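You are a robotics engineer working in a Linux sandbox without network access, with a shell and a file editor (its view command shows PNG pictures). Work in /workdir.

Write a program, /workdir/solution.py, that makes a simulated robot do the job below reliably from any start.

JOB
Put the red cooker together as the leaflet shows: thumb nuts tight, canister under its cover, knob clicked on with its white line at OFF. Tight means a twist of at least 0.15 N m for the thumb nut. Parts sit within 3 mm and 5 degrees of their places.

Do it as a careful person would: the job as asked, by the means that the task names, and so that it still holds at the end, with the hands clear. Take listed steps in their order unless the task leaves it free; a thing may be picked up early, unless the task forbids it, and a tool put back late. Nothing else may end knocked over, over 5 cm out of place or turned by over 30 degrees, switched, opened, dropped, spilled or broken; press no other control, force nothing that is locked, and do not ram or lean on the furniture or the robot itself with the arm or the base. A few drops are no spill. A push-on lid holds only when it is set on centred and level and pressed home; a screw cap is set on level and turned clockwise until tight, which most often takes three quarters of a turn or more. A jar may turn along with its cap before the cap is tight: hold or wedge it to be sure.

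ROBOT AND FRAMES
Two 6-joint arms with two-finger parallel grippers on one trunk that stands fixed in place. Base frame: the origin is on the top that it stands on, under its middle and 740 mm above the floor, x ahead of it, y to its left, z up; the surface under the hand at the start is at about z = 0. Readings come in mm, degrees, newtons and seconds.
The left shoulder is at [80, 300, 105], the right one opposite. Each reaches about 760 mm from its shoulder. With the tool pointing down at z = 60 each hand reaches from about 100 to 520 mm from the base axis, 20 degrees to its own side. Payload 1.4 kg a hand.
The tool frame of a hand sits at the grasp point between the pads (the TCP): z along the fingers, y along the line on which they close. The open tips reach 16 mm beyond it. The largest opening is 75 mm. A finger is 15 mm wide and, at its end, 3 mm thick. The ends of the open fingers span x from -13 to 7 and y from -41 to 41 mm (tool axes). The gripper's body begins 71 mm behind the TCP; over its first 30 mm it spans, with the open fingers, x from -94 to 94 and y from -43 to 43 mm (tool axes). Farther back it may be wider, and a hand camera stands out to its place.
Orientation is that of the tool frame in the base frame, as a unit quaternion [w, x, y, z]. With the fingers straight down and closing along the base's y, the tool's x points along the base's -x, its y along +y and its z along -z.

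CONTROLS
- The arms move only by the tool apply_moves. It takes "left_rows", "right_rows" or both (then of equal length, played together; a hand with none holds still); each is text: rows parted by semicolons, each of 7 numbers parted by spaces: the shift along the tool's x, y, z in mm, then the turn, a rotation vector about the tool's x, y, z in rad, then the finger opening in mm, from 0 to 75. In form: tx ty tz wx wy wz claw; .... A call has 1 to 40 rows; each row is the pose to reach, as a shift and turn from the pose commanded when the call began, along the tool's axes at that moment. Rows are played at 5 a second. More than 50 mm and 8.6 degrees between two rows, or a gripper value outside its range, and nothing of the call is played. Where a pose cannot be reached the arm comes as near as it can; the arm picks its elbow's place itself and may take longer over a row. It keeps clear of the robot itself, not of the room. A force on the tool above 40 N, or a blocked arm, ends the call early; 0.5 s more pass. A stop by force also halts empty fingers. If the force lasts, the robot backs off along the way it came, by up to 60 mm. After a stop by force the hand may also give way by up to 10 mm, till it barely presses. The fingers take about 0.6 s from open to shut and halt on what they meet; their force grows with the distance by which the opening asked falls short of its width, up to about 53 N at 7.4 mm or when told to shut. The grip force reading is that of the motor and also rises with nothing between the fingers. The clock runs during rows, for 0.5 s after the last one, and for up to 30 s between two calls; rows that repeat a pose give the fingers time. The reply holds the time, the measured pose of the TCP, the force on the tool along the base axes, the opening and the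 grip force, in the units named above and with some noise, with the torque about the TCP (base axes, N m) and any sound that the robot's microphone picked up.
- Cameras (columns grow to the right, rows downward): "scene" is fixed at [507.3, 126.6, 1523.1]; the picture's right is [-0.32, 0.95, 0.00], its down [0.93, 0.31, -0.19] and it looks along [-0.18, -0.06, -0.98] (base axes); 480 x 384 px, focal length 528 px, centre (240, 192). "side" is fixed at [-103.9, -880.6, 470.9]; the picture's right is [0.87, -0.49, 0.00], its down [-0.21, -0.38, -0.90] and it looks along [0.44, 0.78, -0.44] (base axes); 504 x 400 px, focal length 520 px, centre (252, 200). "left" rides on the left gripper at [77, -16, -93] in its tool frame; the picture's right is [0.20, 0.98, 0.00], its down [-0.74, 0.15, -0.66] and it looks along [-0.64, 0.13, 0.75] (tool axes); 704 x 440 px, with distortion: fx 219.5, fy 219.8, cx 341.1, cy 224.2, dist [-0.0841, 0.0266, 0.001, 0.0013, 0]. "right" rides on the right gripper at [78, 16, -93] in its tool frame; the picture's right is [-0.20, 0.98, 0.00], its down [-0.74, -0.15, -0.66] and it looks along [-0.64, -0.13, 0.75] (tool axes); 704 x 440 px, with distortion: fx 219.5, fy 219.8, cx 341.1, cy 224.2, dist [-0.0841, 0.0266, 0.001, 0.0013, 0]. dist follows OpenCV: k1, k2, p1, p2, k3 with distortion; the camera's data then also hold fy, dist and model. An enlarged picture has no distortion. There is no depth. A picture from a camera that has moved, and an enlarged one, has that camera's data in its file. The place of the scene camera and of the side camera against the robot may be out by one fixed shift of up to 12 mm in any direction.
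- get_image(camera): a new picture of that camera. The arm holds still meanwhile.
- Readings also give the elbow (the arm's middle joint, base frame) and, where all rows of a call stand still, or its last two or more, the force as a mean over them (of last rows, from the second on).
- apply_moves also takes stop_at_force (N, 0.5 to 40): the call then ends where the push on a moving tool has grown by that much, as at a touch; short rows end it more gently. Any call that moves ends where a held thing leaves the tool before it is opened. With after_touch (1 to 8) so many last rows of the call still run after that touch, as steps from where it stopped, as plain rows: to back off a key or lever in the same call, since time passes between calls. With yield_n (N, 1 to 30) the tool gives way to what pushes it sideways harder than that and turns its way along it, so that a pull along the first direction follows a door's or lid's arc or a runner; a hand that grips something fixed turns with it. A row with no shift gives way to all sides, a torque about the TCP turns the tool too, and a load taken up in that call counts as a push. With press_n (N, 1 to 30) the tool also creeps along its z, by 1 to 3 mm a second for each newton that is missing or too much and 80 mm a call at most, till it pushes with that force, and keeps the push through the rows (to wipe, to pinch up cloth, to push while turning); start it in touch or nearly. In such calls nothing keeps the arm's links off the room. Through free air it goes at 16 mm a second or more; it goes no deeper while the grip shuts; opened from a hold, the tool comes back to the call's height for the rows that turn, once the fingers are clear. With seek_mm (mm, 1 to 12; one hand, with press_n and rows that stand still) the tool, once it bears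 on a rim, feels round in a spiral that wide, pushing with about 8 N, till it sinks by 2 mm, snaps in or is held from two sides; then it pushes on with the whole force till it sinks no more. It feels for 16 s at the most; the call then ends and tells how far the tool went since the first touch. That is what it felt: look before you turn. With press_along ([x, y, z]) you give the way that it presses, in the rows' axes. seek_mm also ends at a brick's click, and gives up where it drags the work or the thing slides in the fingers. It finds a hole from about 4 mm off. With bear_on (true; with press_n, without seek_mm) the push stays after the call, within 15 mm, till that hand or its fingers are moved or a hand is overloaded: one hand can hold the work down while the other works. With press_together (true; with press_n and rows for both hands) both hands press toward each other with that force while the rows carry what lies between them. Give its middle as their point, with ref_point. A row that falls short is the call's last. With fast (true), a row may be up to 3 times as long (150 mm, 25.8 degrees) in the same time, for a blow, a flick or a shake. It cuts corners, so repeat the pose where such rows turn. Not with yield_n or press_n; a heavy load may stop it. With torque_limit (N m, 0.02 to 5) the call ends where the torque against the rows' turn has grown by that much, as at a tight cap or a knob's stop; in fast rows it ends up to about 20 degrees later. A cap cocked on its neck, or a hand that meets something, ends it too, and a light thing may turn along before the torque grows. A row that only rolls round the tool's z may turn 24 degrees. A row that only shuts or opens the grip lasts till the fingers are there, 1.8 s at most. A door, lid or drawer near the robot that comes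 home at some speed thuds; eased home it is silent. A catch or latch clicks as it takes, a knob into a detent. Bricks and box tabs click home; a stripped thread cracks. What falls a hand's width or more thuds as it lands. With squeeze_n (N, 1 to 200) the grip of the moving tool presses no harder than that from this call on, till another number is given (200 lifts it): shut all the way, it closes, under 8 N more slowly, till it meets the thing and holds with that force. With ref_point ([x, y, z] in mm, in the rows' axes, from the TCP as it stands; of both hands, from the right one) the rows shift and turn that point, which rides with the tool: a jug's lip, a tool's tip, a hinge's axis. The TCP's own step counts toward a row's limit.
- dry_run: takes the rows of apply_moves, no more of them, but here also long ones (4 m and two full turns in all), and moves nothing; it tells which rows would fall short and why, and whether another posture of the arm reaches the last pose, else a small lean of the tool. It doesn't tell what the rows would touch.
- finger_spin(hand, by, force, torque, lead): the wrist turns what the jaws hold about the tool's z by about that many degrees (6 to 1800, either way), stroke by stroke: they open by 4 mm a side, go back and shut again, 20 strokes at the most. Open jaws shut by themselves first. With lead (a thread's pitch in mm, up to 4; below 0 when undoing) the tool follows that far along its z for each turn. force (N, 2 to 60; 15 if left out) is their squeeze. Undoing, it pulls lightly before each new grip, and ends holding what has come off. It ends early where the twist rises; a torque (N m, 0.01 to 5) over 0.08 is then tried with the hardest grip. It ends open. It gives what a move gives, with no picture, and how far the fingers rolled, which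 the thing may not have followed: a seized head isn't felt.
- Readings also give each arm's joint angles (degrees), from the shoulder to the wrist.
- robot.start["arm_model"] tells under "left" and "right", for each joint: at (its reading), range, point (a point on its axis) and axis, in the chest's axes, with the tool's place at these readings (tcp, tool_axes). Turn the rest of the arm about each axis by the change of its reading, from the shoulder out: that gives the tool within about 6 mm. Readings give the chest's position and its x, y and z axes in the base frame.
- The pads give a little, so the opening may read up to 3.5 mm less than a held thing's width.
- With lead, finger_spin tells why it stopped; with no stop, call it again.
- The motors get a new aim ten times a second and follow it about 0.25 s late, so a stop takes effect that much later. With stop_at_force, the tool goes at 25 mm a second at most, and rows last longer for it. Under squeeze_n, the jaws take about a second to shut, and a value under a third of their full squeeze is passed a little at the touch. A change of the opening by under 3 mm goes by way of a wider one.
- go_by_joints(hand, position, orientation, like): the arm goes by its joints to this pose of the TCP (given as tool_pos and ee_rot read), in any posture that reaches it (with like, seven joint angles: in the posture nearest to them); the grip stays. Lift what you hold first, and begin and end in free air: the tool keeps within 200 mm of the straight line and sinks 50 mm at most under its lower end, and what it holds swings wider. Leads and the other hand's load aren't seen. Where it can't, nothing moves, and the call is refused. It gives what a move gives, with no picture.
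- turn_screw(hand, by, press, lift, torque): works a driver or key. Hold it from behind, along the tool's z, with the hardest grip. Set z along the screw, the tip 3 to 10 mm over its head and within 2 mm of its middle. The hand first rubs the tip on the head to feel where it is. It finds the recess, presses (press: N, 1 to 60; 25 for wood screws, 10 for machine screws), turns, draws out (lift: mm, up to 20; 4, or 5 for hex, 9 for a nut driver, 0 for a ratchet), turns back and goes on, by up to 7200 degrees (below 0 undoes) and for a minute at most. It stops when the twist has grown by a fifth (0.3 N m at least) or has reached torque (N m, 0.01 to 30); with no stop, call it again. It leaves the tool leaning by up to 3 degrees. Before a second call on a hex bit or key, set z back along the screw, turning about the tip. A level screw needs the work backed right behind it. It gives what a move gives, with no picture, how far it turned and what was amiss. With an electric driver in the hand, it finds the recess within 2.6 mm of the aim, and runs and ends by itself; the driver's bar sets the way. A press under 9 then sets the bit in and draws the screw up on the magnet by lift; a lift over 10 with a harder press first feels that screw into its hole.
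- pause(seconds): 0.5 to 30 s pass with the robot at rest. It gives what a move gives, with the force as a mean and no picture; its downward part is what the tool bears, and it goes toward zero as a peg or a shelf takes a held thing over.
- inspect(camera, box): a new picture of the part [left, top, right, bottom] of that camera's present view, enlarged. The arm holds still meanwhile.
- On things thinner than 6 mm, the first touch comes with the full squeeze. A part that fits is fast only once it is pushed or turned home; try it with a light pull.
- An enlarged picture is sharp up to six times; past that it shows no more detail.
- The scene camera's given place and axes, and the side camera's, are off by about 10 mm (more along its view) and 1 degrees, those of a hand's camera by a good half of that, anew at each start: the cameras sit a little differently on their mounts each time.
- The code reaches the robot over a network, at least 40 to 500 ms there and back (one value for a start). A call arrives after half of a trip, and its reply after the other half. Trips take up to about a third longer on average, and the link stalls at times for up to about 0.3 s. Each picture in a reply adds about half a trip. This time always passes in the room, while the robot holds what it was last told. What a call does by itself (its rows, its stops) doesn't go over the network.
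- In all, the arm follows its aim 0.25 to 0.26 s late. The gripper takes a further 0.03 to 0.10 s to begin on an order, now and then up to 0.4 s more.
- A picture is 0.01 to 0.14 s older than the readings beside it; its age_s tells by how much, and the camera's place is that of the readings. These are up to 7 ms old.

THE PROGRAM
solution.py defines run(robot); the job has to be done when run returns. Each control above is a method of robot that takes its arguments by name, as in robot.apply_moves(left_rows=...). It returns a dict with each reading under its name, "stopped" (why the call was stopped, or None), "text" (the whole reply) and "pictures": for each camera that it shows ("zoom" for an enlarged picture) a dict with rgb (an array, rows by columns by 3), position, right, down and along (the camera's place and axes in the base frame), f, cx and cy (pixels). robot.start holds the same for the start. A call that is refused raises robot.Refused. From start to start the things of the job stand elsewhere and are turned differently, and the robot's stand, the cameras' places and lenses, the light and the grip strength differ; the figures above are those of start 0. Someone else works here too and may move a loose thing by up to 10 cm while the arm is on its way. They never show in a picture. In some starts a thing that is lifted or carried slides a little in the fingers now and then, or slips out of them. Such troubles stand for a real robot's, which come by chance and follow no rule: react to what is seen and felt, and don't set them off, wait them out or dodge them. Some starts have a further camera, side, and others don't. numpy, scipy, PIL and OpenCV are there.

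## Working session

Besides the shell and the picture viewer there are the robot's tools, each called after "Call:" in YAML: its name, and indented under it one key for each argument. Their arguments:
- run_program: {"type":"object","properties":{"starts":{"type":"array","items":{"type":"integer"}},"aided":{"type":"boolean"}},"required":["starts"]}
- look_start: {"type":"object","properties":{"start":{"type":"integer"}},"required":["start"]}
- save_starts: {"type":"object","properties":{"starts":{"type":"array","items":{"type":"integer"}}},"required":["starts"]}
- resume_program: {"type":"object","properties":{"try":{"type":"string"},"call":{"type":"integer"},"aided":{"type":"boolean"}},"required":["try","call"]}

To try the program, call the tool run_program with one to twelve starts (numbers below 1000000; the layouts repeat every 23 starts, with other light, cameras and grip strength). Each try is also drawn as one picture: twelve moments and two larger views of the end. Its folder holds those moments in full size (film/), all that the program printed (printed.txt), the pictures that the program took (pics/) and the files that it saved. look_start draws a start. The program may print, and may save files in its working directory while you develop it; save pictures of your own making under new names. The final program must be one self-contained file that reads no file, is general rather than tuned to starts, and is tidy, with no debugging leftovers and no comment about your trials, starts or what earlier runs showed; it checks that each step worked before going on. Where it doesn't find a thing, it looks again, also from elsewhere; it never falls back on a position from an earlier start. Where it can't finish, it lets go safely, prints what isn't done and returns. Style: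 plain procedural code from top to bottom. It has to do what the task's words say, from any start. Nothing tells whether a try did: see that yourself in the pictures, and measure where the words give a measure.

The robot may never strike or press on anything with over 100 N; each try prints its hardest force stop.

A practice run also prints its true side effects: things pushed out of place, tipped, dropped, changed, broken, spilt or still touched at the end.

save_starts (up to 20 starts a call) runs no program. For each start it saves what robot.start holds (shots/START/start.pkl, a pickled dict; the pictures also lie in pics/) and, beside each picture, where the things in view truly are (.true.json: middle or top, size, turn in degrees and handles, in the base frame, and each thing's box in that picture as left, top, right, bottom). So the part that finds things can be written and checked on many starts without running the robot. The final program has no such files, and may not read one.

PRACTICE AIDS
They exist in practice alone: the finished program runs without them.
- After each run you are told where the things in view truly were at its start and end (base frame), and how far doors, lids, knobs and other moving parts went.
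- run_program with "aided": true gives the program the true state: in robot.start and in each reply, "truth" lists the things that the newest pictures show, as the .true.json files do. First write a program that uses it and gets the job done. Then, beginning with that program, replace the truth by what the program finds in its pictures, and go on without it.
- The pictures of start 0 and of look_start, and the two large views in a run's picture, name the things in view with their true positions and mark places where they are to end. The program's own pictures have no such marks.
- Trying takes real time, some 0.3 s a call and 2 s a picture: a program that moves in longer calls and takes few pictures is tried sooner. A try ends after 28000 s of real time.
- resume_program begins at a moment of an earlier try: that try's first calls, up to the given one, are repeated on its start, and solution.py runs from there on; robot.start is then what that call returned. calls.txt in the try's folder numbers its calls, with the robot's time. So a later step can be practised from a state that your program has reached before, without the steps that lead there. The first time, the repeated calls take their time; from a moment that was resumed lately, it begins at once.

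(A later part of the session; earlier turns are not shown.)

Call:
run_program:
  starts: [0,1,2,3,5,6,7,8,9,12,13,20]
  aided: true

```text
start 0: the program ran to its end; ended at 1407 s after 735 calls; force stops 0; side effects: none; picture: runs/020_start0/film.png
truly, at the start (base frame, mm): red cooker middle [385.0, 38.0, 42.0], turned -92.0 degrees; drip pan middle [420.0, 350.0, 19.0], turned -87.0 degrees; burner base middle [298.0, 531.0, 13.0], turned -132.0 degrees; flame ring middle [177.0, 445.0, 12.0], turned 180.0 degrees; burner cap middle [154.0, 210.0, 8.0], turned 160.0 degrees; pot prong middle [272.0, -187.0, 34.0], turned 180.0 degrees; pot prong middle [272.0, -234.0, 34.0], turned 180.0 degrees; pot prong middle [272.0, -281.0, 34.0], turned 180.0 degrees; pot prong middle [272.0, -328.0, 34.0], turned 180.0 degrees; blue gas canister middle [440.0, -199.0, 37.0], turned -90.0 degrees; canister cover middle [440.0, -302.0, 21.0], turned -90.0 degrees; thumb nut middle [231.0, -501.0, 9.0], turned 105.0 degrees; thumb nut middle [349.0, -496.0, 9.0], turned -52.0 degrees; control knob middle [209.0, -395.0, 21.0], turned 8.0 degrees; slotted draining board middle [375.0, -287.0, 13.0], turned -90.0 degrees; grey draining board middle [368.0, 349.0, 4.0], turned -89.0 degrees
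truly, at the end (base frame, mm): red cooker middle [385.0, 37.0, 42.0], turned -93.0 degrees; drip pan middle [387.0, 84.0, 71.0], turned -93.0 degrees; burner base middle [387.0, 84.0, 76.0], turned 157.0 degrees; flame ring middle [387.0, 85.0, 88.0], turned -11.0 degrees; burner cap middle [387.0, 85.0, 97.0], turned 127.0 degrees; pot prong middle [272.0, -187.0, 34.0], turned 180.0 degrees; pot prong middle [272.0, -234.0, 34.0], turned 180.0 degrees; pot prong middle [272.0, -281.0, 34.0], turned 180.0 degrees; pot prong middle [272.0, -328.0, 34.0], turned 180.0 degrees; blue gas canister middle [440.0, -199.0, 37.0], turned -90.0 degrees; canister cover middle [440.0, -302.0, 21.0], turned -90.0 degrees; thumb nut middle [328.0, 149.0, 72.0], turned -168.0 degrees; thumb nut middle [446.0, 20.0, 72.0], turned 6.0 degrees; control knob middle [209.0, -395.0, 21.0], turned 8.0 degrees; grey draining board middle [368.0, 349.0, 4.0], turned -89.0 degrees; slotted draining board middle [375.0, -287.0, 13.0], turned -90.0 degrees

start 1: the program ran to its end; ended at 1505 s after 764 calls; force stops 0; side effects: none; picture: runs/020_start1/film.png
truly, at the start (base frame, mm): red cooker middle [395.0, 238.0, 42.0], turned -90.0 degrees; drip pan middle [494.0, 626.0, 19.0], turned -11.0 degrees; burner base middle [117.0, 446.0, 13.0], turned 100.0 degrees; flame ring middle [144.0, 574.0, 7.0], turned -97.0 degrees; burner cap middle [322.0, 640.0, 16.0], turned 104.0 degrees; pot prong middle [272.0, 13.0, 34.0], turned 180.0 degrees; pot prong middle [272.0, -34.0, 34.0], turned 180.0 degrees; pot prong middle [272.0, -81.0, 34.0], turned 180.0 degrees; pot prong middle [272.0, -128.0, 34.0], turned 180.0 degrees; blue gas canister middle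 [440.0, 1.0, 37.0], turned -90.0 degrees; canister cover middle [440.0, -102.0, 21.0], turned -90.0 degrees; thumb nut middle [387.0, -266.0, 9.0], turned 84.0 degrees; thumb nut middle [414.0, -311.0, 9.0], turned -90.0 degrees; control knob middle [126.0, -185.0, 13.0], turned -180.0 degrees; slotted draining board middle [375.0, -87.0, 13.0], turned -90.0 degrees; cooker leaflet middle [650.0, 233.0, 133.0], turned -90.0 degrees
truly, at the end (base frame, mm): red cooker middle [395.0, 238.0, 42.0], turned -89.0 degrees; drip pan middle [394.0, 284.0, 71.0], turned -89.0 degrees; burner base middle [394.0, 284.0, 76.0], turned 19.0 degrees; flame ring middle [394.0, 283.0, 88.0], turned -167.0 degrees; burner cap middle [393.0, 283.0, 97.0], turned 59.0 degrees; pot prong middle [394.0, 350.0, 89.0], turned 91.0 degrees; pot prong middle [272.0, -34.0, 34.0], turned -180.0 degrees; pot prong middle [272.0, -81.0, 34.0], turned -180.0 degrees; pot prong middle [272.0, -128.0, 34.0], turned -180.0 degrees; blue gas canister middle [440.0, 1.0, 37.0], turned -90.0 degrees; canister cover middle [440.0, -102.0, 21.0], turned -90.0 degrees; thumb nut middle [457.0, 223.0, 72.0], turned -132.0 degrees; thumb nut middle [332.0, 346.0, 72.0], turned 67.0 degrees; control knob middle [126.0, -185.0, 13.0], turned -180.0 degrees; grey draining board middle [375.0, 553.0, 4.0], turned -90.0 degrees; green t-shirt middle [564.0, -585.0, 35.0], its own corners (two of the hem, then the upper outer ends) [[483.0, -580.0, 2.0], [559.0, -562.0, 1.0], [580.0, -683.0, 1.0], [503.0, -512.0, 3.0]], the middle of its top edge [656.0, -638.0, 2.0], 17% lying open

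start 2: the program ran to its end; ended at 1566 s after 1608 calls; force stops 0; side effects: none; picture: runs/020_start2/film.png
truly, at the start (base frame, mm): red cooker middle [343.0, 21.0, 42.0], turned -89.0 degrees; drip pan middle [391.0, 436.0, 19.0], turned -96.0 degrees; burner base middle [90.0, 478.0, 13.0], turned 94.0 degrees; flame ring middle [120.0, 132.0, 7.0], turned -85.0 degrees; burner cap middle [435.0, 254.0, 16.0], turned -172.0 degrees; pot prong middle [222.0, -187.0, 34.0], turned 180.0 degrees; pot prong middle [222.0, -234.0, 34.0], turned 180.0 degrees; pot prong middle [222.0, -281.0, 34.0], turned 180.0 degrees; pot prong middle [222.0, -328.0, 34.0], turned 180.0 degrees; blue gas canister middle [390.0, -199.0, 37.0], turned -90.0 degrees; canister cover middle [481.0, -313.0, 21.0], turned 77.0 degrees; thumb nut middle [323.0, -344.0, 17.0], turned 87.0 degrees; thumb nut middle [515.0, -429.0, 13.0], turned -121.0 degrees; control knob middle [331.0, -478.0, 13.0], turned -127.0 degrees; slotted draining board middle [325.0, -287.0, 13.0], turned -90.0 degrees; grey draining board middle [325.0, 353.0, 4.0], turned -90.0 degrees
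truly, at the end (base frame, mm): red cooker middle [343.0, 21.0, 42.0], turned -89.0 degrees; drip pan middle [343.0, 68.0, 71.0], turned 91.0 degrees; burner base middle [90.0, 478.0, 13.0], turned 94.0 degrees; flame ring middle [120.0, 132.0, 7.0], turned -85.0 degrees; burner cap middle [435.0, 254.0, 16.0], turned -172.0 degrees; pot prong middle [222.0, -187.0, 34.0], turned 180.0 degrees; pot prong middle [222.0, -234.0, 34.0], turned 180.0 degrees; pot prong middle [222.0, -281.0, 34.0], turned 180.0 degrees; pot prong middle [222.0, -328.0, 34.0], turned 180.0 degrees; blue gas canister middle [390.0, -199.0, 37.0], turned -90.0 degrees; canister cover middle [481.0, -313.0, 21.0], turned 77.0 degrees; thumb nut middle [406.0, 8.0, 72.0], turned 118.0 degrees; thumb nut middle [515.0, -429.0, 13.0], turned -121.0 degrees; control knob middle [331.0, -478.0, 13.0], turned -127.0 degrees; grey draining board middle [325.0, 353.0, 4.0], turned -90.0 degrees; cooker leaflet middle [600.0, 33.0, 133.0], turned -90.0 degrees

start 3: the program ran to its end; ended at 2274 s after 996 calls; force stops 0; side effects: gs fin is still touched; picture: runs/020_start3/film.png
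truly, at the start (base frame, mm): red cooker middle [266.0, 35.0, 42.0], turned 4.0 degrees; drip pan middle [428.0, 418.0, 19.0], turned -99.0 degrees; burner base middle [261.0, 489.0, 19.0], turned -76.0 degrees; flame ring middle [237.0, 378.0, 15.0], turned 79.0 degrees; burner cap middle [209.0, 288.0, 16.0], turned -74.0 degrees; pot prong middle [271.0, -174.0, 34.0], turned 178.0 degrees; pot prong middle [270.0, -221.0, 34.0], turned 178.0 degrees; pot prong middle [268.0, -268.0, 34.0], turned 178.0 degrees; pot prong middle [267.0, -315.0, 34.0], turned 178.0 degrees; blue gas canister middle [439.0, -192.0, 37.0], turned -92.0 degrees; canister cover middle [459.0, -351.0, 21.0], turned -89.0 degrees; thumb nut middle [424.0, -503.0, 9.0], turned 150.0 degrees; thumb nut middle [586.0, -445.0, 9.0], turned -101.0 degrees; control knob middle [198.0, -393.0, 21.0], turned -7.0 degrees; grey draining board middle [364.0, 345.0, 4.0], turned -94.0 degrees; slotted draining board middle [371.0, -278.0, 13.0], turned -92.0 degrees
truly, at the end (base frame, mm): red cooker middle [266.0, 35.0, 42.0], turned 5.0 degrees; drip pan middle [219.0, 30.0, 71.0], turned -175.0 degrees; burner base middle [220.0, 31.0, 76.0], turned 131.0 degrees; burner cap middle [219.0, 31.0, 97.0], turned -160.0 degrees; pot prong middle [285.0, 35.0, 89.0], turned 5.0 degrees; pot prong middle [153.0, 25.0, 89.0], turned -175.0 degrees; pot prong middle [145.0, -438.0, 15.0], turned 43.0 degrees; pot prong middle [216.0, 113.0, 108.0], turned -83.0 degrees; blue gas canister middle [443.0, -232.0, 37.0], turned -92.0 degrees; canister cover middle [467.0, -390.0, 21.0], turned -89.0 degrees; thumb nut middle [162.0, -36.0, 72.0], turned -18.0 degrees; thumb nut middle [276.0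, 98.0, 72.0], turned -85.0 degrees; control knob middle [182.0, -397.0, 13.0], turned -28.0 degrees; grey draining board middle [364.0, 345.0, 4.0], turned -94.0 degrees; cooker leaflet middle [652.0, 32.0, 133.0], turned -91.0 degrees

start 5: the program ran to its end; ended at 2409 s after 1255 calls; force stops 0; side effects: none; picture: runs/020_start5/film.png
truly, at the start (base frame, mm): red cooker middle [359.0, 21.0, 42.0], turned 7.0 degrees; drip pan middle [450.0, 447.0, 19.0], turned -4.0 degrees; burner base middle [271.0, 490.0, 19.0], turned -165.0 degrees; flame ring middle [466.0, 262.0, 15.0], turned -51.0 degrees; burner cap middle [227.0, 394.0, 16.0], turned 178.0 degrees; pot prong middle [262.0, -172.0, 34.0], turned 178.0 degrees; pot prong middle [260.0, -219.0, 34.0], turned 178.0 degrees; pot prong middle [258.0, -266.0, 34.0], turned 178.0 degrees; pot prong middle [256.0, -313.0, 34.0], turned 178.0 degrees; blue gas canister middle [429.0, -191.0, 37.0], turned -92.0 degrees; canister cover middle [425.0, -294.0, 21.0], turned -92.0 degrees; thumb nut middle [348.0, -485.0, 9.0], turned -57.0 degrees; thumb nut middle [531.0, -463.0, 9.0], turned -67.0 degrees; control knob middle [253.0, -442.0, 13.0], turned 109.0 degrees; slotted draining board middle [361.0, -276.0, 13.0], turned -92.0 degrees; grey draining board middle [375.0, 353.0, 4.0], turned -90.0 degrees
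truly, at the end (base frame, mm): red cooker middle [347.0, 9.0, 42.0], turned 4.0 degrees; drip pan middle [301.0, 6.0, 71.0], turned 4.0 degrees; burner base middle [300.0, 6.0, 76.0], turned 125.0 degrees; flame ring middle [299.0, 6.0, 88.0], turned -88.0 degrees; burner cap middle [298.0, 6.0, 97.0], turned 75.0 degrees; pot prong middle [257.0, -208.0, 34.0], turned -180.0 degrees; pot prong middle [235.0, 1.0, 89.0], turned -176.0 degrees; pot prong middle [151.0, -437.0, 15.0], turned -177.0 degrees; pot prong middle [361.0, -20.0, 66.0], turned -166.0 degrees; blue gas canister middle [424.0, -216.0, 37.0], turned -90.0 degrees; canister cover middle [426.0, -319.0, 21.0], turned -89.0 degrees; thumb nut middle [243.0, -61.0, 72.0], turned 20.0 degrees; thumb nut middle [357.0, 72.0, 72.0], turned 2.0 degrees; control knob middle [256.0, -473.0, 13.0], turned 84.0 degrees; slotted draining board middle [361.0, -304.0, 13.0], turned -90.0 degrees; grey draining board middle [375.0, 353.0, 4.0], turned -90.0 degrees

start 6: the program ran to its end; ended at 1496 s after 779 calls; force stops 0; side effects: none; picture: runs/020_start6/film.png
truly, at the start (base frame, mm): red cooker middle [365.0, 40.0, 42.0], turned -87.0 degrees; drip pan middle [405.0, 392.0, 19.0], turned -83.0 degrees; burner base middle [244.0, 439.0, 21.0], turned -90.0 degrees; flame ring middle [136.0, 453.0, 7.0], turned 72.0 degrees; burner cap middle [175.0, 269.0, 9.0], turned 49.0 degrees; pot prong middle [270.0, -177.0, 34.0], turned 175.0 degrees; pot prong middle [266.0, -224.0, 34.0], turned 175.0 degrees; pot prong middle [262.0, -271.0, 34.0], turned 175.0 degrees; pot prong middle [258.0, -318.0, 34.0], turned 175.0 degrees; blue gas canister middle [436.0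, -204.0, 37.0], turned -95.0 degrees; canister cover middle [478.0, -337.0, 21.0], turned 79.0 degrees; thumb nut middle [328.0, -397.0, 17.0], turned -81.0 degrees; thumb nut middle [587.0, -443.0, 9.0], turned -176.0 degrees; control knob middle [221.0, -413.0, 19.0], turned 2.0 degrees; slotted draining board middle [364.0, -286.0, 13.0], turned -95.0 degrees; grey draining board middle [364.0, 351.0, 4.0], turned -90.0 degrees
truly, at the end (base frame, mm): red cooker middle [365.0, 40.0, 42.0], turned -87.0 degrees; drip pan middle [363.0, 87.0, 71.0], turned -87.0 degrees; burner base middle [362.0, 87.0, 76.0], turned -163.0 degrees; flame ring middle [363.0, 87.0, 88.0], turned -13.0 degrees; burner cap middle [362.0, 87.0, 97.0], turned 86.0 degrees; pot prong middle [297.0, 83.0, 89.0], turned -177.0 degrees; pot prong middle [366.0, 22.0, 89.0], turned -87.0 degrees; pot prong middle [262.0, -271.0, 34.0], turned 175.0 degrees; pot prong middle [258.0, -318.0, 34.0], turned 175.0 degrees; blue gas canister middle [436.0, -204.0, 37.0], turned -95.0 degrees; canister cover middle [478.0, -337.0, 21.0], turned 79.0 degrees; thumb nut middle [427.0, 28.0, 72.0], turned -41.0 degrees; thumb nut middle [297.0, 146.0, 72.0], turned -110.0 degrees; control knob middle [221.0, -413.0, 19.0], turned 2.0 degrees; slotted draining board middle [364.0, -286.0, 13.0], turned -95.0 degrees; grey draining board middle [363.0, 351.0, 4.0], turned -90.0 degrees

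start 7: the program ran to its end; ended at 1852 s after 1090 calls; force stops 1, the hardest at 51 N; side effects: gs fin is still touched; picture: runs/020_start7/film.png
truly, at the start (base frame, mm): red cooker middle [397.0, 226.0, 42.0], turned -92.0 degrees; drip pan middle [442.0, 627.0, 19.0], turned 6.0 degrees; burner base middle [124.0, 684.0, 13.0], turned 83.0 degrees; flame ring middle [73.0, 547.0, 7.0], turned -121.0 degrees; burner cap middle [178.0, 295.0, 8.0], turned 165.0 degrees; pot prong middle [250.0, 14.0, 34.0], turned 178.0 degrees; pot prong middle [248.0, -33.0, 34.0], turned 178.0 degrees; pot prong middle [247.0, -80.0, 34.0], turned 178.0 degrees; pot prong middle [246.0, -127.0, 34.0], turned 178.0 degrees; blue gas canister middle [417.0, -3.0, 37.0], turned -92.0 degrees; canister cover middle [456.0, -104.0, 21.0], turned 84.0 degrees; thumb nut middle [405.0, -197.0, 17.0], turned 42.0 degrees; thumb nut middle [431.0, -311.0, 9.0], turned -66.0 degrees; control knob middle [234.0, -229.0, 18.0], turned 65.0 degrees; cooker leaflet middle [643.0, 256.0, 133.0], turned -90.0 degrees; slotted draining board middle [350.0, -89.0, 13.0], turned -92.0 degrees
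truly, at the end (base frame, mm): red cooker middle [392.0, 227.0, 42.0], turned -91.0 degrees; drip pan middle [393.0, 274.0, 71.0], turned -91.0 degrees; burner base middle [392.0, 274.0, 76.0], turned 103.0 degrees; flame ring middle [393.0, 275.0, 88.0], turned 148.0 degrees; burner cap middle [393.0, 275.0, 97.0], turned -21.0 degrees; pot prong middle [456.0, 276.0, 218.0], turned -179.0 degrees; pot prong middle [393.0, 208.0, 89.0], turned -90.0 degrees; pot prong middle [245.0, -75.0, 34.0], turned 178.0 degrees; pot prong middle [244.0, -118.0, 34.0], turned 178.0 degrees; blue gas canister middle [416.0, 3.0, 37.0], turned -92.0 degrees; canister cover middle [455.0, -99.0, 21.0], turned 84.0 degrees; thumb nut middle [331.0, 336.0, 72.0], turned 104.0 degrees; thumb nut middle [454.0, 211.0, 72.0], turned -29.0 degrees; control knob middle [233.0, -227.0, 17.0], turned 67.0 degrees; cooker leaflet middle [643.0, 256.0, 133.0], turned -90.0 degrees; grey draining board middle [354.0, 543.0, 4.0], turned -89.0 degrees

start 8: the program ran to its end; ended at 2824 s after 1461 calls; force stops 0; side effects: none; picture: runs/020_start8/film.png
truly, at the start (base frame, mm): red cooker middle [345.0, 33.0, 42.0], turned 18.0 degrees; drip pan middle [455.0, 415.0, 19.0], turned 35.0 degrees; burner base middle [255.0, 441.0, 21.0], turned -90.0 degrees; flame ring middle [253.0, 327.0, 15.0], turned -111.0 degrees; burner cap middle [108.0, 452.0, 8.0], turned -137.0 degrees; pot prong middle [272.0, -187.0, 34.0], turned 180.0 degrees; pot prong middle [272.0, -234.0, 34.0], turned 180.0 degrees; pot prong middle [272.0, -281.0, 34.0], turned 180.0 degrees; pot prong middle [272.0, -328.0, 34.0], turned 180.0 degrees; blue gas canister middle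 [440.0, -199.0, 37.0], turned -90.0 degrees; canister cover middle [440.0, -302.0, 21.0], turned -90.0 degrees; thumb nut middle [296.0, -449.0, 9.0], turned 99.0 degrees; thumb nut middle [592.0, -354.0, 9.0], turned 87.0 degrees; control knob middle [196.0, -398.0, 19.0], turned 75.0 degrees; grey draining board middle [375.0, 353.0, 4.0], turned -90.0 degrees; slotted draining board middle [375.0, -287.0, 13.0], turned -90.0 degrees
truly, at the end (base frame, mm): red cooker middle [344.0, 33.0, 42.0], turned 18.0 degrees; drip pan middle [301.0, 18.0, 71.0], turned 18.0 degrees; burner base middle [299.0, 18.0, 76.0], turned 167.0 degrees; flame ring middle [298.0, 17.0, 88.0], turned 172.0 degrees; burner cap middle [298.0, 17.0, 97.0], turned 60.0 degrees; pot prong middle [352.0, 35.0, 103.0], turned -156.0 degrees; pot prong middle [270.0, -269.0, 34.0], turned -176.0 degrees; pot prong middle [317.0, 49.0, 66.0], turned 91.0 degrees; pot prong middle [131.0, -50.0, 26.0], turned -88.0 degrees; blue gas canister middle [433.0, -222.0, 37.0], turned -86.0 degrees; canister cover middle [444.0, -327.0, 21.0], turned -85.0 degrees; thumb nut middle [260.0, -60.0, 72.0], turned 176.0 degrees; thumb nut middle [339.0, 97.0, 72.0], turned 136.0 degrees; control knob middle [194.0, -413.0, 17.0], turned 42.0 degrees; grey draining board middle [375.0, 353.0, 4.0], turned -90.0 degrees; slotted draining board middle [377.0, -314.0, 13.0], turned -86.0 degrees

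start 9: the program ran to its end; ended at 756 s after 398 calls; force stops 0; side effects: none; picture: runs/020_start9/film.png
truly, at the start (base frame, mm): red cooker middle [364.0, -77.0, 42.0], turned -88.0 degrees; drip pan middle [450.0, 286.0, 19.0], turned -97.0 degrees; burner base middle [217.0, 333.0, 21.0], turned -174.0 degrees; flame ring middle [197.0, 164.0, 14.0], turned -1.0 degrees; burner cap middle [132.0, -31.0, 8.0], turned -17.0 degrees; pot prong middle [272.0, -287.0, 34.0], turned 180.0 degrees; pot prong middle [272.0, -334.0, 34.0], turned 180.0 degrees; pot prong middle [272.0, -381.0, 34.0], turned 180.0 degrees; pot prong middle [272.0, -428.0, 34.0], turned 180.0 degrees; blue gas canister middle [440.0, -299.0, 37.0], turned -90.0 degrees; canister cover middle [440.0, -402.0, 21.0], turned -90.0 degrees; thumb nut middle [513.0, -561.0, 9.0], turned 138.0 degrees; thumb nut middle [691.0, -371.0, 9.0], turned 84.0 degrees; control knob middle [318.0, -523.0, 20.0], turned -109.0 degrees; grey draining board middle [368.0, 247.0, 4.0], turned -87.0 degrees; slotted draining board middle [375.0, -387.0, 13.0], turned -90.0 degrees
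truly, at the end (base frame, mm): red cooker middle [364.0, -78.0, 42.0], turned -88.0 degrees; drip pan middle [364.0, -31.0, 71.0], turned -88.0 degrees; burner base middle [217.0, 333.0, 21.0], turned -174.0 degrees; flame ring middle [197.0, 164.0, 14.0], turned -1.0 degrees; burner cap middle [132.0, -31.0, 8.0], turned -17.0 degrees; pot prong middle [272.0, -287.0, 34.0], turned 180.0 degrees; pot prong middle [272.0, -334.0, 34.0], turned 180.0 degrees; pot prong middle [272.0, -381.0, 34.0], turned 180.0 degrees; pot prong middle [272.0, -428.0, 34.0], turned 180.0 degrees; blue gas canister middle [440.0, -299.0, 37.0], turned -90.0 degrees; canister cover middle [440.0, -402.0, 21.0], turned -90.0 degrees; thumb nut middle [427.0, -90.0, 72.0], turned -168.0 degrees; thumb nut middle [691.0, -371.0, 9.0], turned 84.0 degrees; control knob middle [318.0, -523.0, 20.0], turned -109.0 degrees; grey draining board middle [368.0, 247.0, 4.0], turned -87.0 degrees; slotted draining board middle [375.0, -387.0, 13.0], turned -90.0 degrees

start 12: the program ran to its end; ended at 1455 s after 1031 calls; force stops 0; side effects: none; picture: runs/020_start12/film.png
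truly, at the start (base frame, mm): red cooker middle [388.0, 26.0, 42.0], turned -90.0 degrees; drip pan middle [442.0, 438.0, 19.0], turned -90.0 degrees; burner base middle [160.0, 204.0, 13.0], turned -173.0 degrees; flame ring middle [198.0, 449.0, 15.0], turned -39.0 degrees; burner cap middle [194.0, 65.0, 8.0], turned -27.0 degrees; pot prong middle [272.0, -187.0, 34.0], turned 180.0 degrees; pot prong middle [272.0, -234.0, 34.0], turned 180.0 degrees; pot prong middle [272.0, -281.0, 34.0], turned 180.0 degrees; pot prong middle [272.0, -328.0, 34.0], turned 180.0 degrees; blue gas canister middle [440.0, -199.0, 37.0], turned -90.0 degrees; canister cover middle [440.0, -302.0, 21.0], turned -90.0 degrees; thumb nut middle [405.0, -461.0, 9.0], turned -90.0 degrees; thumb nut middle [491.0, -434.0, 13.0], turned -2.0 degrees; control knob middle [349.0, -389.0, 21.0], turned 65.0 degrees; slotted draining board middle [375.0, -287.0, 13.0], turned -90.0 degrees; grey draining board middle [340.0, 362.0, 4.0], turned -92.0 degrees
truly, at the end (base frame, mm): red cooker middle [394.0, 144.0, 46.0], turned -108.0 degrees; drip pan middle [410.0, 187.0, 75.0], turned -108.0 degrees; burner base middle [410.0, 188.0, 80.0], turned -5.0 degrees; flame ring middle [410.0, 187.0, 92.0], turned -136.0 degrees; burner cap middle [410.0, 187.0, 101.0], turned -134.0 degrees; pot prong middle [272.0, -187.0, 34.0], turned 180.0 degrees; pot prong middle [272.0, -234.0, 34.0], turned 180.0 degrees; pot prong middle [272.0, -281.0, 34.0], turned 180.0 degrees; pot prong middle [272.0, -328.0, 34.0], turned 180.0 degrees; blue gas canister middle [440.0, -199.0, 37.0], turned -90.0 degrees; canister cover middle [440.0, -302.0, 21.0], turned -90.0 degrees; thumb nut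 middle [449.0, 110.0, 74.0], turned -45.0 degrees; thumb nut middle [371.0, 267.0, 79.0], turned 97.0 degrees; control knob middle [349.0, -389.0, 21.0], turned 65.0 degrees; grey draining board middle [343.0, 367.0, 4.0], turned -90.0 degrees

start 13: the program ran to its end; ended at 122 s after 60 calls; force stops 0; side effects: none; picture: runs/020_start13/film.png
truly, at the start (base frame, mm): red cooker middle [383.0, 129.0, 42.0], turned -94.0 degrees; drip pan middle [456.0, 493.0, 19.0], turned -18.0 degrees; burner base middle [226.0, 530.0, 21.0], turned 154.0 degrees; flame ring middle [195.0, 349.0, 13.0], turned -109.0 degrees; burner cap middle [148.0, 187.0, 8.0], turned -89.0 degrees; pot prong middle [272.0, -87.0, 34.0], turned 180.0 degrees; pot prong middle [272.0, -134.0, 34.0], turned 180.0 degrees; pot prong middle [272.0, -181.0, 34.0], turned 180.0 degrees; pot prong middle [272.0, -228.0, 34.0], turned 180.0 degrees; blue gas canister middle [440.0, -99.0, 37.0], turned -90.0 degrees; canister cover middle [440.0, -202.0, 21.0], turned -90.0 degrees; thumb nut middle [431.0, -302.0, 17.0], turned 28.0 degrees; thumb nut middle [594.0, -357.0, 9.0], turned -142.0 degrees; control knob middle [188.0, -355.0, 13.0], turned 136.0 degrees; slotted draining board middle [375.0, -187.0, 13.0], turned -90.0 degrees; grey draining board middle [375.0, 453.0, 4.0], turned -90.0 degrees
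truly, at the end (base frame, mm): red cooker middle [383.0, 129.0, 42.0], turned -94.0 degrees; drip pan middle [456.0, 493.0, 19.0], turned -18.0 degrees; burner base middle [226.0, 530.0, 21.0], turned 154.0 degrees; flame ring middle [195.0, 349.0, 13.0], turned -109.0 degrees; burner cap middle [148.0, 187.0, 8.0], turned -89.0 degrees; pot prong middle [272.0, -87.0, 34.0], turned 180.0 degrees; pot prong middle [272.0, -134.0, 34.0], turned 180.0 degrees; pot prong middle [272.0, -181.0, 34.0], turned 180.0 degrees; pot prong middle [272.0, -228.0, 34.0], turned 180.0 degrees; blue gas canister middle [440.0, -99.0, 37.0], turned -90.0 degrees; canister cover middle [440.0, -202.0, 21.0], turned -90.0 degrees; thumb nut middle [431.0, -302.0, 17.0], turned 28.0 degrees; thumb nut middle [594.0, -357.0, 9.0], turned -142.0 degrees; control knob middle [188.0, -355.0, 13.0], turned 136.0 degrees; grey draining board middle [375.0, 453.0, 4.0], turned -90.0 degrees; slotted draining board middle [375.0, -187.0, 13.0], turned -90.0 degrees

start 20: the program ran to its end; ended at 1194 s after 643 calls; force stops 0; side effects: none; picture: runs/020_start20/film.png
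truly, at the start (base frame, mm): red cooker middle [375.0, 133.0, 42.0], turned -90.0 degrees; drip pan middle [427.0, 453.0, 19.0], turned -88.0 degrees; burner base middle [417.0, 650.0, 13.0], turned 179.0 degrees; flame ring middle [115.0, 468.0, 7.0], turned -21.0 degrees; burner cap middle [192.0, 292.0, 8.0], turned -52.0 degrees; pot prong middle [255.0, -84.0, 34.0], turned -177.0 degrees; pot prong middle [257.0, -131.0, 34.0], turned -177.0 degrees; pot prong middle [259.0, -178.0, 34.0], turned -177.0 degrees; pot prong middle [261.0, -225.0, 34.0], turned -177.0 degrees; blue gas canister middle [424.0, -88.0, 37.0], turned -87.0 degrees; canister cover middle [428.0, -191.0, 21.0], turned -87.0 degrees; thumb nut middle [402.0, -390.0, 9.0], turned 138.0 degrees; thumb nut middle [597.0, -325.0, 9.0], turned 8.0 degrees; control knob middle [249.0, -392.0, 13.0], turned -74.0 degrees; slotted draining board middle [363.0, -179.0, 13.0], turned -87.0 degrees; grey draining board middle [375.0, 453.0, 4.0], turned -90.0 degrees
truly, at the end (base frame, mm): red cooker middle [375.0, 132.0, 42.0], turned -90.0 degrees; drip pan middle [376.0, 179.0, 71.0], turned -90.0 degrees; burner base middle [375.0, 180.0, 76.0], turned 126.0 degrees; flame ring middle [376.0, 180.0, 88.0], turned -126.0 degrees; burner cap middle [376.0, 181.0, 97.0], turned 146.0 degrees; pot prong middle [255.0, -84.0, 34.0], turned -177.0 degrees; pot prong middle [257.0, -131.0, 34.0], turned -177.0 degrees; pot prong middle [259.0, -178.0, 34.0], turned -177.0 degrees; pot prong middle [375.0, 113.0, 89.0], turned -90.0 degrees; blue gas canister middle [424.0, -88.0, 37.0], turned -87.0 degrees; canister cover middle [428.0, -191.0, 21.0], turned -87.0 degrees; thumb nut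 middle [437.0, 117.0, 72.0], turned -160.0 degrees; thumb nut middle [314.0, 242.0, 72.0], turned 149.0 degrees; control knob middle [249.0, -392.0, 13.0], turned -74.0 degrees; grey draining board middle [375.0, 453.0, 4.0], turned -90.0 degrees; slotted draining board middle [363.0, -179.0, 13.0], turned -87.0 degrees
```

```bash
cd /workdir && for s in 0 1 6 20 13 9; do echo "== $s"; grep -E "SETBACK|PLAN|END|Error|REFUSED" runs/020_start$s/dev.txt | cut -c1-150; done
```

```text
== 0
[173] PLAN drip pan left cost 1.0 from [424.17 349.54   0.33] tilt 0 to [390.29  83.93  60.  ] seated True lean 0 w 2 t=1186 cpu=237
[250] PLAN thumb nut right cost 0.7 from [ 234.98 -497.85    4.08] tilt 0 to [451.97  16.44  63.  ] seated True lean 25 w 26 t=1347 cpu=249
[255] SETBACK the thumb nut is not where it was
[291] PLAN thumb nut right cost 0.7 from [ 352.15 -493.18    3.82] tilt 0 to [451.97  16.44  63.  ] seated True lean 25 w 26 t=1445 cpu=279
[435] PLAN thumb nut right cost 1.2 from [ 284.83 -517.82    3.74] tilt 0 to [330.45 146.68  63.  ] seated True lean 30 w 26 t=1811 cpu=288
[580] PLAN burner base left cost 0.0 from [303.4  527.55   4.17] tilt 0 to [389.49  86.93  63.  ] seated True lean 10 w 56 t=2171 cpu=295
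[616] PLAN flame ring left cost 0.0 from [182.74 444.18   2.58] tilt 0 to [388.94  83.37  81.  ] seated True lean 10 w 58 t=2235 cpu=301
[618] PLAN flame ring left cost 0.2 from [174.26 443.95   3.66] tilt 8 to [388.94  83.37  81.  ] seated True lean 10 w 58 t=2242 cpu=303
[649] PLAN burner cap left cost 1.2 from [161.51 210.     3.7 ] tilt 0 to [388.94  83.9   86.5 ] seated True lean 10 w 58 t=2296 cpu=309
[678] PLAN pot prong right cost 0.8 from [ 274.9  -234.79    3.34] tilt 0 to [385.6   16.89  63.  ] seated True lean 15 w 5.8 t=2349 cpu=316
[681] PLAN pot prong right cost 4.7 from [ 256.02 -238.7    21.43] tilt 14 to [392.82 148.7   63.  ] seated True lean 40 w 5.8 t=2356 cpu=318
[683] PLAN pot prong right cost 4.9 from [ 284.19 -242.91    3.14] tilt 9 to [392.82 148.7   63.  ] seated True lean 40 w 5.8 t=2362 cpu=319
[685] PLAN pot prong right cost 0.8 from [ 274.6  -236.04    6.11] tilt 1 to [385.6   16.89  63.  ] seated True lean 15 w 5.8 t=2369 cpu=321
[687] PLAN pot prong right cost 4.7 from [ 253.43 -239.04   23.9 ] tilt 15 to [392.82 148.7   63.  ] seated True lean 40 w 5.8 t=2374 cpu=323
[689] PLAN pot prong right cost 4.9 from [ 283.74 -243.12    2.92] tilt 10 to [392.82 148.7   63.  ] seated True lean 40 w 5.8 t=2380 cpu=325
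[691] PLAN pot prong right cost 0.8 from [ 274.61 -236.22    6.12] tilt 1 to [385.6   16.89  63.  ] seated True lean 15 w 5.8 t=2386 cpu=326
[693] PLAN pot prong right cost 4.6 from [ 255.36 -239.34   22.1 ] tilt 17 to [392.82 148.7   63.  ] seated True lean 40 w 5.8 t=2394 cpu=328
[695] PLAN pot prong right cost 0.8 from [ 274.26 -235.5     5.75] tilt 0 to [385.6   16.89  63.  ] seated True lean 15 w 5.8 t=2401 cpu=330
[697] PLAN pot prong right cost 4.7 from [ 253.54 -239.08   23.46] tilt 15 to [392.82 148.7   63.  ] seated True lean 40 w 5.8 t=2408 cpu=332
[699] PLAN pot prong right cost 4.9 from [ 284.01 -244.01    3.08] tilt 10 to [392.82 148.7   63.  ] seated True lean 40 w 5.8 t=2416 cpu=333
[701] PLAN pot prong right cost 0.8 from [ 274.75 -236.17    5.91] tilt 1 to [385.6   16.89  63.  ] seated True lean 15 w 5.8 t=2423 cpu=335
[703] PLAN pot prong right cost 4.7 from [ 254.56 -239.35   23.04] tilt 18 to [392.82 148.7   63.  ] seated True lean 40 w 5.8 t=2429 cpu=336
[705] PLAN pot prong right cost 0.8 from [ 274.39 -235.49    5.55] tilt 0 to [385.6   16.89  63.  ] seated True lean 15 w 5.8 t=2436 cpu=338
[707] PLAN pot prong right cost 4.7 from [ 253.51 -239.38   23.08] tilt 18 to [392.82 148.7   63.  ] seated True lean 40 w 5.8 t=2440 cpu=339
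[709] PLAN pot prong right cost 0.8 from [ 274.73 -235.62    5.72] tilt 0 to [385.6   16.89  63.  ] seated True lean 15 w 5.8 t=2446 cpu=341
[711] PLAN pot prong right cost 4.6 from [ 254.82 -239.23   22.3 ] tilt 17 to [392.82 148.7   63.  ] seated True lean 40 w 5.8 t=2452 cpu=343
[713] PLAN pot prong right cost 5.9 from [ 284.84 -244.44    5.88] tilt 13 to [392.82 148.7   63.  ] seated True lean 40 w 5.8 t=2459 cpu=345
[715] PLAN pot prong right cost 0.8 from [ 274.47 -234.69    7.13] tilt 0 to [385.6   16.89  63.  ] seated True lean 15 w 5.8 t=2465 cpu=346
[717] PLAN pot prong right cost 4.7 from [ 253.55 -237.86   23.28] tilt 15 to [392.82 148.7   63.  ] seated True lean 40 w 5.8 t=2472 cpu=348
[719] PLAN pot prong right cost 5.0 from [ 284.41 -244.83    2.71] tilt 11 to [392.82 148.7   63.  ] seated True lean 40 w 5.8 t=2479 cpu=350
[721] PLAN pot prong right cost 0.8 from [ 274.39 -235.27    5.88] tilt 1 to [385.6   16.89  63.  ] seated True lean 15 w 5.8 t=2484 cpu=351
[723] PLAN pot prong right cost 4.6 from [ 254.44 -239.64   23.  ] tilt 18 to [392.82 148.7   63.  ] seated True lean 45 w 5.8 t=2488 cpu=353
[725] PLAN pot prong right cost 5.4 from [ 283.09 -238.89    5.94] tilt 7 to [392.82 148.7   63.  ] seated True lean 40 w 5.8 t=2494 cpu=355
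[727] PLAN pot prong right cost 0.5 from [ 254.68 -235.02   14.86] tilt 6 to [385.6   16.89  63.  ] seated True lean 20 w 5.8 t=2498 cpu=356
[729] PLAN pot prong right cost 5.5 from [ 281.27 -241.33    6.69] tilt 9 to [392.82 148.7   63.  ] seated True lean 40 w 5.8 t=2504 cpu=358
[735] END t=2514 cpu=359
== 1
[278] PLAN drip pan left cost 1.0 from [493.82 628.81   4.97] tilt 0 to [394.54 285.74  60.  ] seated True lean 5 w 2 t=1281 cpu=218
[312] PLAN thumb nut right cost 2.3 from [ 386.64 -262.65    4.09] tilt 0 to [160.   -89.88   4.  ] seated False lean 10 w 26 t=1357 cpu=226
[336] PLAN thumb nut left cost 0.0 from [159.16 -91.5   -0.88] tilt 0 to [456.52 226.3   63.  ] seated True lean 10 w 26 t=1402 cpu=229
[447] PLAN thumb nut right cost 2.4 from [ 414.   -307.43    4.09] tilt 0 to [160.   -91.01   4.  ] seated False lean 10 w 26 t=1699 cpu=240
[470] PLAN thumb nut left cost 0.0 from [160.14 -92.33   0.25] tilt 0 to [331.25 347.22  63.  ] seated True lean 10 w 26 t=1740 cpu=242
[584] PLAN burner base left cost 0.0 from [123.92 447.96  -0.05] tilt 0 to [393.56 285.14  63.  ] seated True lean 5 w 56 t=2072 cpu=252
[619] PLAN flame ring left cost 0.0 from [142.26 572.49   4.32] tilt 0 to [393.96 286.01  81.  ] seated True lean 10 w 58 t=2132 cpu=258
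[648] PLAN burner cap left cost 0.0 from [320.94 641.15   3.13] tilt 0 to [393.99 286.21  86.5 ] seated True lean 10 w 58 t=2188 cpu=265
[675] PLAN pot prong left cost 0.4 from [273.63 -80.     4.76] tilt 0 to [395.27 219.97  63.  ] seated True lean 0 w 5.8 t=2240 cpu=271
[677] PLAN pot prong left cost 0.1 from [277.02   9.42   0.74] tilt 0 to [393.29 351.95  63.  ] seated True lean 5 w 5.8 t=2248 cpu=273
[712] PLAN pot prong left cost 1.0 from [276.82 -74.35  10.78] tilt 11 to [460.24 287.26  63.  ] seated True lean 25 w 5.8 t=2318 cpu=280
[714] PLAN pot prong left cost 0.5 from [276.02 -81.05  10.93] tilt 1 to [395.2  220.31  63.  ] seated True lean 0 w 5.8 t=2326 cpu=282
[716] PLAN pot prong left cost 0.9 from [279.76 -74.5   12.72] tilt 9 to [460.24 287.26  63.  ] seated True lean 25 w 5.8 t=2333 cpu=284
[718] PLAN pot prong left cost 0.5 from [273.85 -82.62  11.21] tilt 1 to [395.2  220.31  63.  ] seated True lean 0 w 5.8 t=2340 cpu=286
[720] PLAN pot prong left cost 1.0 from [278.93 -73.99  13.06] tilt 10 to [460.24 287.26  63.  ] seated True lean 25 w 5.8 t=2346 cpu=288
[722] PLAN pot prong left cost 0.4 from [274.48 -81.86  10.79] tilt 1 to [395.2  220.31  63.  ] seated True lean 0 w 5.8 t=2351 cpu=289
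[724] PLAN pot prong left cost 0.9 from [279.58 -74.1   12.42] tilt 9 to [460.24 287.26  63.  ] seated True lean 25 w 5.8 t=2356 cpu=291
[726] PLAN pot prong left cost 0.5 from [273.89 -82.48  11.33] tilt 1 to [395.2  220.31  63.  ] seated True lean 0 w 5.8 t=2363 cpu=293
[728] PLAN pot prong left cost 1.0 from [279.22 -73.29  13.19] tilt 10 to [460.24 287.26  63.  ] seated True lean 25 w 5.8 t=2370 cpu=295
[730] PLAN pot prong left cost 0.5 from [274.41 -82.34  12.21] tilt 1 to [395.2  220.31  63.  ] seated True lean 0 w 5.8 t=2376 cpu=297
[732] PLAN pot prong left cost 0.9 from [279.12 -74.98  12.93] tilt 9 to [460.24 287.26  63.  ] seated True lean 25 w 5.8 t=2385 cpu=299
[734] PLAN pot prong left cost 0.4 from [273.95 -82.65  10.89] tilt 1 to [395.2  220.31  63.  ] seated True lean 0 w 5.8 t=2393 cpu=301
[736] PLAN pot prong left cost 1.0 from [279.02 -73.75  12.59] tilt 10 to [460.24 287.26  63.  ] seated True lean 25 w 5.8 t=2401 cpu=303
[738] PLAN pot prong left cost 0.5 from [273.84 -82.27  11.45] tilt 1 to [395.2  220.31  63.  ] seated True lean 0 w 5.8 t=2408 cpu=305
[740] PLAN pot prong left cost 1.0 from [278.79 -73.95  12.86] tilt 10 to [460.24 287.26  63.  ] seated True lean 25 w 5.8 t=2416 cpu=307
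[742] PLAN pot prong left cost 0.5 from [274.32 -82.07  11.04] tilt 1 to [395.2  220.31  63.  ] seated True lean 0 w 5.8 t=2424 cpu=308
[744] PLAN pot prong left cost 0.9 from [278.92 -74.8   12.78] tilt 9 to [460.24 287.26  63.  ] seated True lean 25 w 5.8 t=2431 cpu=310
[746] PLAN pot prong left cost 0.4 from [274.07 -82.46  10.75] tilt 1 to [395.2  220.31  63.  ] seated True lean 0 w 5.8 t=2438 cpu=312
[748] PLAN pot prong left cost 1.0 from [279.5  -74.08  12.67] tilt 10 to [460.24 287.26  63.  ] seated True lean 25 w 5.8 t=2445 cpu=314
[750] PLAN pot prong left cost 0.5 from [274.68 -81.88  11.04] tilt 1 to [395.2  220.31  63.  ] seated True lean 0 w 5.8 t=2452 cpu=316
[752] PLAN pot prong left cost 0.9 from [279.11 -74.57  12.84] tilt 9 to [460.24 287.26  63.  ] seated True lean 25 w 5.8 t=2460 cpu=318
[754] PLAN pot prong left cost 0.5 from [274.22 -82.63  11.02] tilt 1 to [395.2  220.31  63.  ] seated True lean 0 w 5.8 t=2466 cpu=320
[756] PLAN pot prong left cost 1.0 from [279.04 -73.64  12.54] tilt 10 to [460.24 287.26  63.  ] seated True lean 25 w 5.8 t=2473 cpu=322
[758] PLAN pot prong left cost 0.5 from [273.65 -82.46  11.21] tilt 1 to [395.2  220.31  63.  ] seated True lean 0 w 5.8 t=2480 cpu=323
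[764] END t=2490 cpu=324
== 6
[114] PLAN drip pan left cost 1.0 from [406.77 393.04   8.67] tilt 0 to [364.92  87.07  60.  ] seated True lean 5 w 2 t=791 cpu=124
[145] PLAN thumb nut right cost 0.5 from [ 326.42 -399.17    3.89] tilt 0 to [429.82  26.01  63.  ] seated True lean 20 w 26 t=873 cpu=133
[269] PLAN thumb nut right cost 0.9 from [ 584.93 -441.69    3.9 ] tilt 0 to [298.99 148.68  63.  ] seated True lean 25 w 26 t=1187 cpu=141
[491] PLAN burner base left cost 0.0 from [244.99 443.08   7.6 ] tilt 0 to [362.75  90.44  63.  ] seated True lean 10 w 56 t=1735 cpu=158
[528] PLAN flame ring left cost 0.0 from [138.31 455.1    4.19] tilt 0 to [364.08  86.26  81.  ] seated True lean 5 w 58 t=1818 cpu=165
[559] PLAN burner cap left cost 1.7 from [178.7  270.94   3.93] tilt 0 to [364.15  86.8   86.5 ] seated True lean -10 w 58 t=1895 cpu=171
[591] PLAN pot prong right cost 0.7 from [ 268.59 -178.74    3.45] tilt 0 to [296.57  81.9   63.  ] seated True lean 20 w 5.8 t=1966 cpu=176
[665] PLAN pot prong right cost 0.5 from [ 264.22 -225.78    3.37] tilt 0 to [368.21  21.9   63.  ] seated True lean 20 w 5.8 t=2120 cpu=190
[700] SETBACK no hand can bring the pot prong to its place
[714] SETBACK no hand can bring the pot prong to its place
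[727] SETBACK no hand can bring the pot prong to its place
[740] SETBACK no hand can bring the pot prong to its place
[753] SETBACK no hand can bring the pot prong to its place
[766] SETBACK no hand can bring the pot prong to its place
[779] SETBACK no hand can bring the pot prong to its place
    def __init__(s, text): say('SETBACK', text); super().__init__(text); DEV.ck['sb'] = DEV.ck.get('sb', 0) + 1; assert DEV.ck['sb'] < 7, 'too many se
AssertionError: too many setbacks
[779] END t=2424 cpu=268
== 20
[129] PLAN drip pan left cost 1.0 from [428.12 451.12   6.93] tilt 0 to [377.15 178.37  60.  ] seated True lean 0 w 2 t=791 cpu=130
[163] PLAN thumb nut right cost 1.8 from [ 406.89 -390.92    4.32] tilt 0 to [435.24 117.31  63.  ] seated True lean 35 w 26 t=872 cpu=137
[327] PLAN thumb nut right cost 3.2 from [ 601.87 -325.55    3.67] tilt 0 to [160.    11.47   4.  ] seated False lean 25 w 26 t=1309 cpu=148
[352] PLAN thumb nut left cost 0.0 from [159.53   9.42  -0.86] tilt 0 to [314.99 240.62  63.  ] seated True lean 10 w 26 t=1353 cpu=151
[463] PLAN burner base left cost 2.7 from [415.84 645.57   3.15] tilt 0 to [374.99 179.75  63.  ] seated True lean -20 w 56 t=1626 cpu=159
[494] PLAN flame ring left cost 0.0 from [116.33 462.25   4.55] tilt 0 to [375.92 177.24  81.  ] seated True lean 5 w 58 t=1686 cpu=165
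[522] PLAN burner cap left cost 3.5 from [194.7  290.     3.03] tilt 0 to [375.93 176.81  86.5 ] seated True lean -15 w 58 t=1754 cpu=176
[554] PLAN pot prong right cost 3.1 from [ 267.19 -228.29    2.88] tilt 0 to [375.42 111.7   63.  ] seated True lean 25 w 5.8 t=1829 cpu=184
[588] PLAN pot prong left cost 0.1 from [379.36 113.33  63.  ] tilt 0 to [445.45 179.24  63.  ] seated True lean 10 w 5.8 t=1915 cpu=190
[591] PLAN pot prong left cost 0.1 from [379.36 113.33  63.  ] tilt 0 to [445.45 179.24  63.  ] seated True lean 10 w 5.8 t=1926 cpu=192
[593] PLAN pot prong left cost 0.1 from [379.36 113.33  63.  ] tilt 0 to [445.45 179.24  63.  ] seated True lean 10 w 5.8 t=1930 cpu=193
[595] PLAN pot prong left cost 0.1 from [379.36 113.33  63.  ] tilt 0 to [445.45 179.24  63.  ] seated True lean 10 w 5.8 t=1935 cpu=194
[597] PLAN pot prong left cost 0.1 from [379.36 113.33  63.  ] tilt 0 to [445.45 179.24  63.  ] seated True lean 10 w 5.8 t=1939 cpu=196
[599] PLAN pot prong left cost 0.1 from [379.36 113.33  63.  ] tilt 0 to [445.45 179.24  63.  ] seated True lean 10 w 5.8 t=1943 cpu=197
[601] PLAN pot prong left cost 0.1 from [379.36 113.33  63.  ] tilt 0 to [445.45 179.24  63.  ] seated True lean 10 w 5.8 t=1947 cpu=199
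[603] PLAN pot prong left cost 0.1 from [379.36 113.33  63.  ] tilt 0 to [445.45 179.24  63.  ] seated True lean 10 w 5.8 t=1952 cpu=200
[605] PLAN pot prong left cost 0.1 from [379.36 113.33  63.  ] tilt 0 to [445.45 179.24  63.  ] seated True lean 10 w 5.8 t=1956 cpu=202
[607] PLAN pot prong left cost 0.1 from [379.36 113.33  63.  ] tilt 0 to [445.45 179.24  63.  ] seated True lean 10 w 5.8 t=1961 cpu=203
[609] PLAN pot prong left cost 0.1 from [379.36 113.33  63.  ] tilt 0 to [445.45 179.24  63.  ] seated True lean 10 w 5.8 t=1965 cpu=205
[611] PLAN pot prong left cost 0.1 from [379.36 113.33  63.  ] tilt 0 to [445.45 179.24  63.  ] seated True lean 10 w 5.8 t=1969 cpu=206
[613] PLAN pot prong left cost 0.1 from [379.36 113.33  63.  ] tilt 0 to [445.45 179.24  63.  ] seated True lean 10 w 5.8 t=1973 cpu=208
[615] PLAN pot prong left cost 0.1 from [379.36 113.33  63.  ] tilt 0 to [445.45 179.24  63.  ] seated True lean 10 w 5.8 t=1977 cpu=209
[617] PLAN pot prong left cost 0.1 from [379.36 113.33  63.  ] tilt 0 to [445.45 179.24  63.  ] seated True lean 10 w 5.8 t=1982 cpu=211
[619] PLAN pot prong left cost 0.1 from [379.36 113.33  63.  ] tilt 0 to [445.45 179.24  63.  ] seated True lean 10 w 5.8 t=1987 cpu=212
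[621] PLAN pot prong left cost 0.1 from [379.36 113.33  63.  ] tilt 0 to [445.45 179.24  63.  ] seated True lean 10 w 5.8 t=1992 cpu=214
[623] PLAN pot prong left cost 0.1 from [379.36 113.33  63.  ] tilt 0 to [445.45 179.24  63.  ] seated True lean 10 w 5.8 t=1996 cpu=216
[625] PLAN pot prong left cost 0.1 from [379.36 113.33  63.  ] tilt 0 to [445.45 179.24  63.  ] seated True lean 10 w 5.8 t=2003 cpu=218
[627] PLAN pot prong left cost 0.1 from [379.36 113.33  63.  ] tilt 0 to [445.45 179.24  63.  ] seated True lean 10 w 5.8 t=2009 cpu=220
[629] PLAN pot prong left cost 0.1 from [379.36 113.33  63.  ] tilt 0 to [445.45 179.24  63.  ] seated True lean 10 w 5.8 t=2014 cpu=222
[631] PLAN pot prong left cost 0.1 from [379.36 113.33  63.  ] tilt 0 to [445.45 179.24  63.  ] seated True lean 10 w 5.8 t=2020 cpu=224
[633] PLAN pot prong left cost 0.1 from [379.36 113.33  63.  ] tilt 0 to [445.45 179.24  63.  ] seated True lean 10 w 5.8 t=2024 cpu=226
[635] PLAN pot prong left cost 0.1 from [379.36 113.33  63.  ] tilt 0 to [445.45 179.24  63.  ] seated True lean 10 w 5.8 t=2029 cpu=227
[637] PLAN pot prong left cost 0.1 from [379.36 113.33  63.  ] tilt 0 to [445.45 179.24  63.  ] seated True lean 10 w 5.8 t=2035 cpu=229
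[643] END t=2046 cpu=229
== 13
[60] SETBACK the left hand camera does not make out the cooker
[60] END t=1035 cpu=219
== 9
[105] PLAN drip pan left cost 1.0 from [448.36 288.85  15.63] tilt 0 to [364.74 -30.33  60.  ] seated True lean 0 w 2 t=694 cpu=115
[119] SETBACK the cooker is not where it was
[153] PLAN drip pan left cost 1.1 from [447.51 286.23  15.59] tilt 0 to [364.74 -30.33  60.  ] seated True lean 5 w 2 t=885 cpu=143
[189] PLAN thumb nut right cost 0.6 from [ 516.22 -560.56    4.66] tilt 0 to [429.87 -88.33  63.  ] seated True lean 25 w 26 t=964 cpu=151
[291] PLAN thumb nut right cost 7.6 from [ 694.44 -369.43    4.3 ] tilt 0 to [300.62  29.52  63.  ] seated True lean 45 w 26 t=1259 cpu=164
[291] SETBACK the right arm has no clear way
[313] PLAN thumb nut right cost 7.6 from [ 694.42 -369.42    4.4 ] tilt 0 to [300.62  29.52  63.  ] seated True lean 45 w 26 t=1329 cpu=188
[314] SETBACK the right arm has no clear way
[334] PLAN thumb nut right cost 7.6 from [ 694.45 -369.44    4.36] tilt 0 to [300.62  29.52  63.  ] seated True lean 45 w 26 t=1391 cpu=212
[335] SETBACK the right arm has no clear way
[355] PLAN thumb nut right cost 7.6 from [ 694.4  -369.42    4.4 ] tilt 0 to [300.62  29.52  63.  ] seated True lean 45 w 26 t=1451 cpu=234
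[356] SETBACK the right arm has no clear way
[376] PLAN thumb nut right cost 7.6 from [ 694.42 -369.44    4.31] tilt 0 to [300.62  29.52  63.  ] seated True lean 45 w 26 t=1511 cpu=260
[377] SETBACK the right arm has no clear way
[397] PLAN thumb nut right cost 7.6 from [ 694.45 -369.42    4.35] tilt 0 to [300.62  29.52  63.  ] seated True lean 45 w 26 t=1566 cpu=284
[398] SETBACK the right arm has no clear way
    def __init__(s, text): say('SETBACK', text); super().__init__(text); DEV.ck['sb'] = DEV.ck.get('sb', 0) + 1; assert DEV.ck['sb'] < 7, 'too many se
AssertionError: too many setbacks
[398] END t=1570 cpu=284
```

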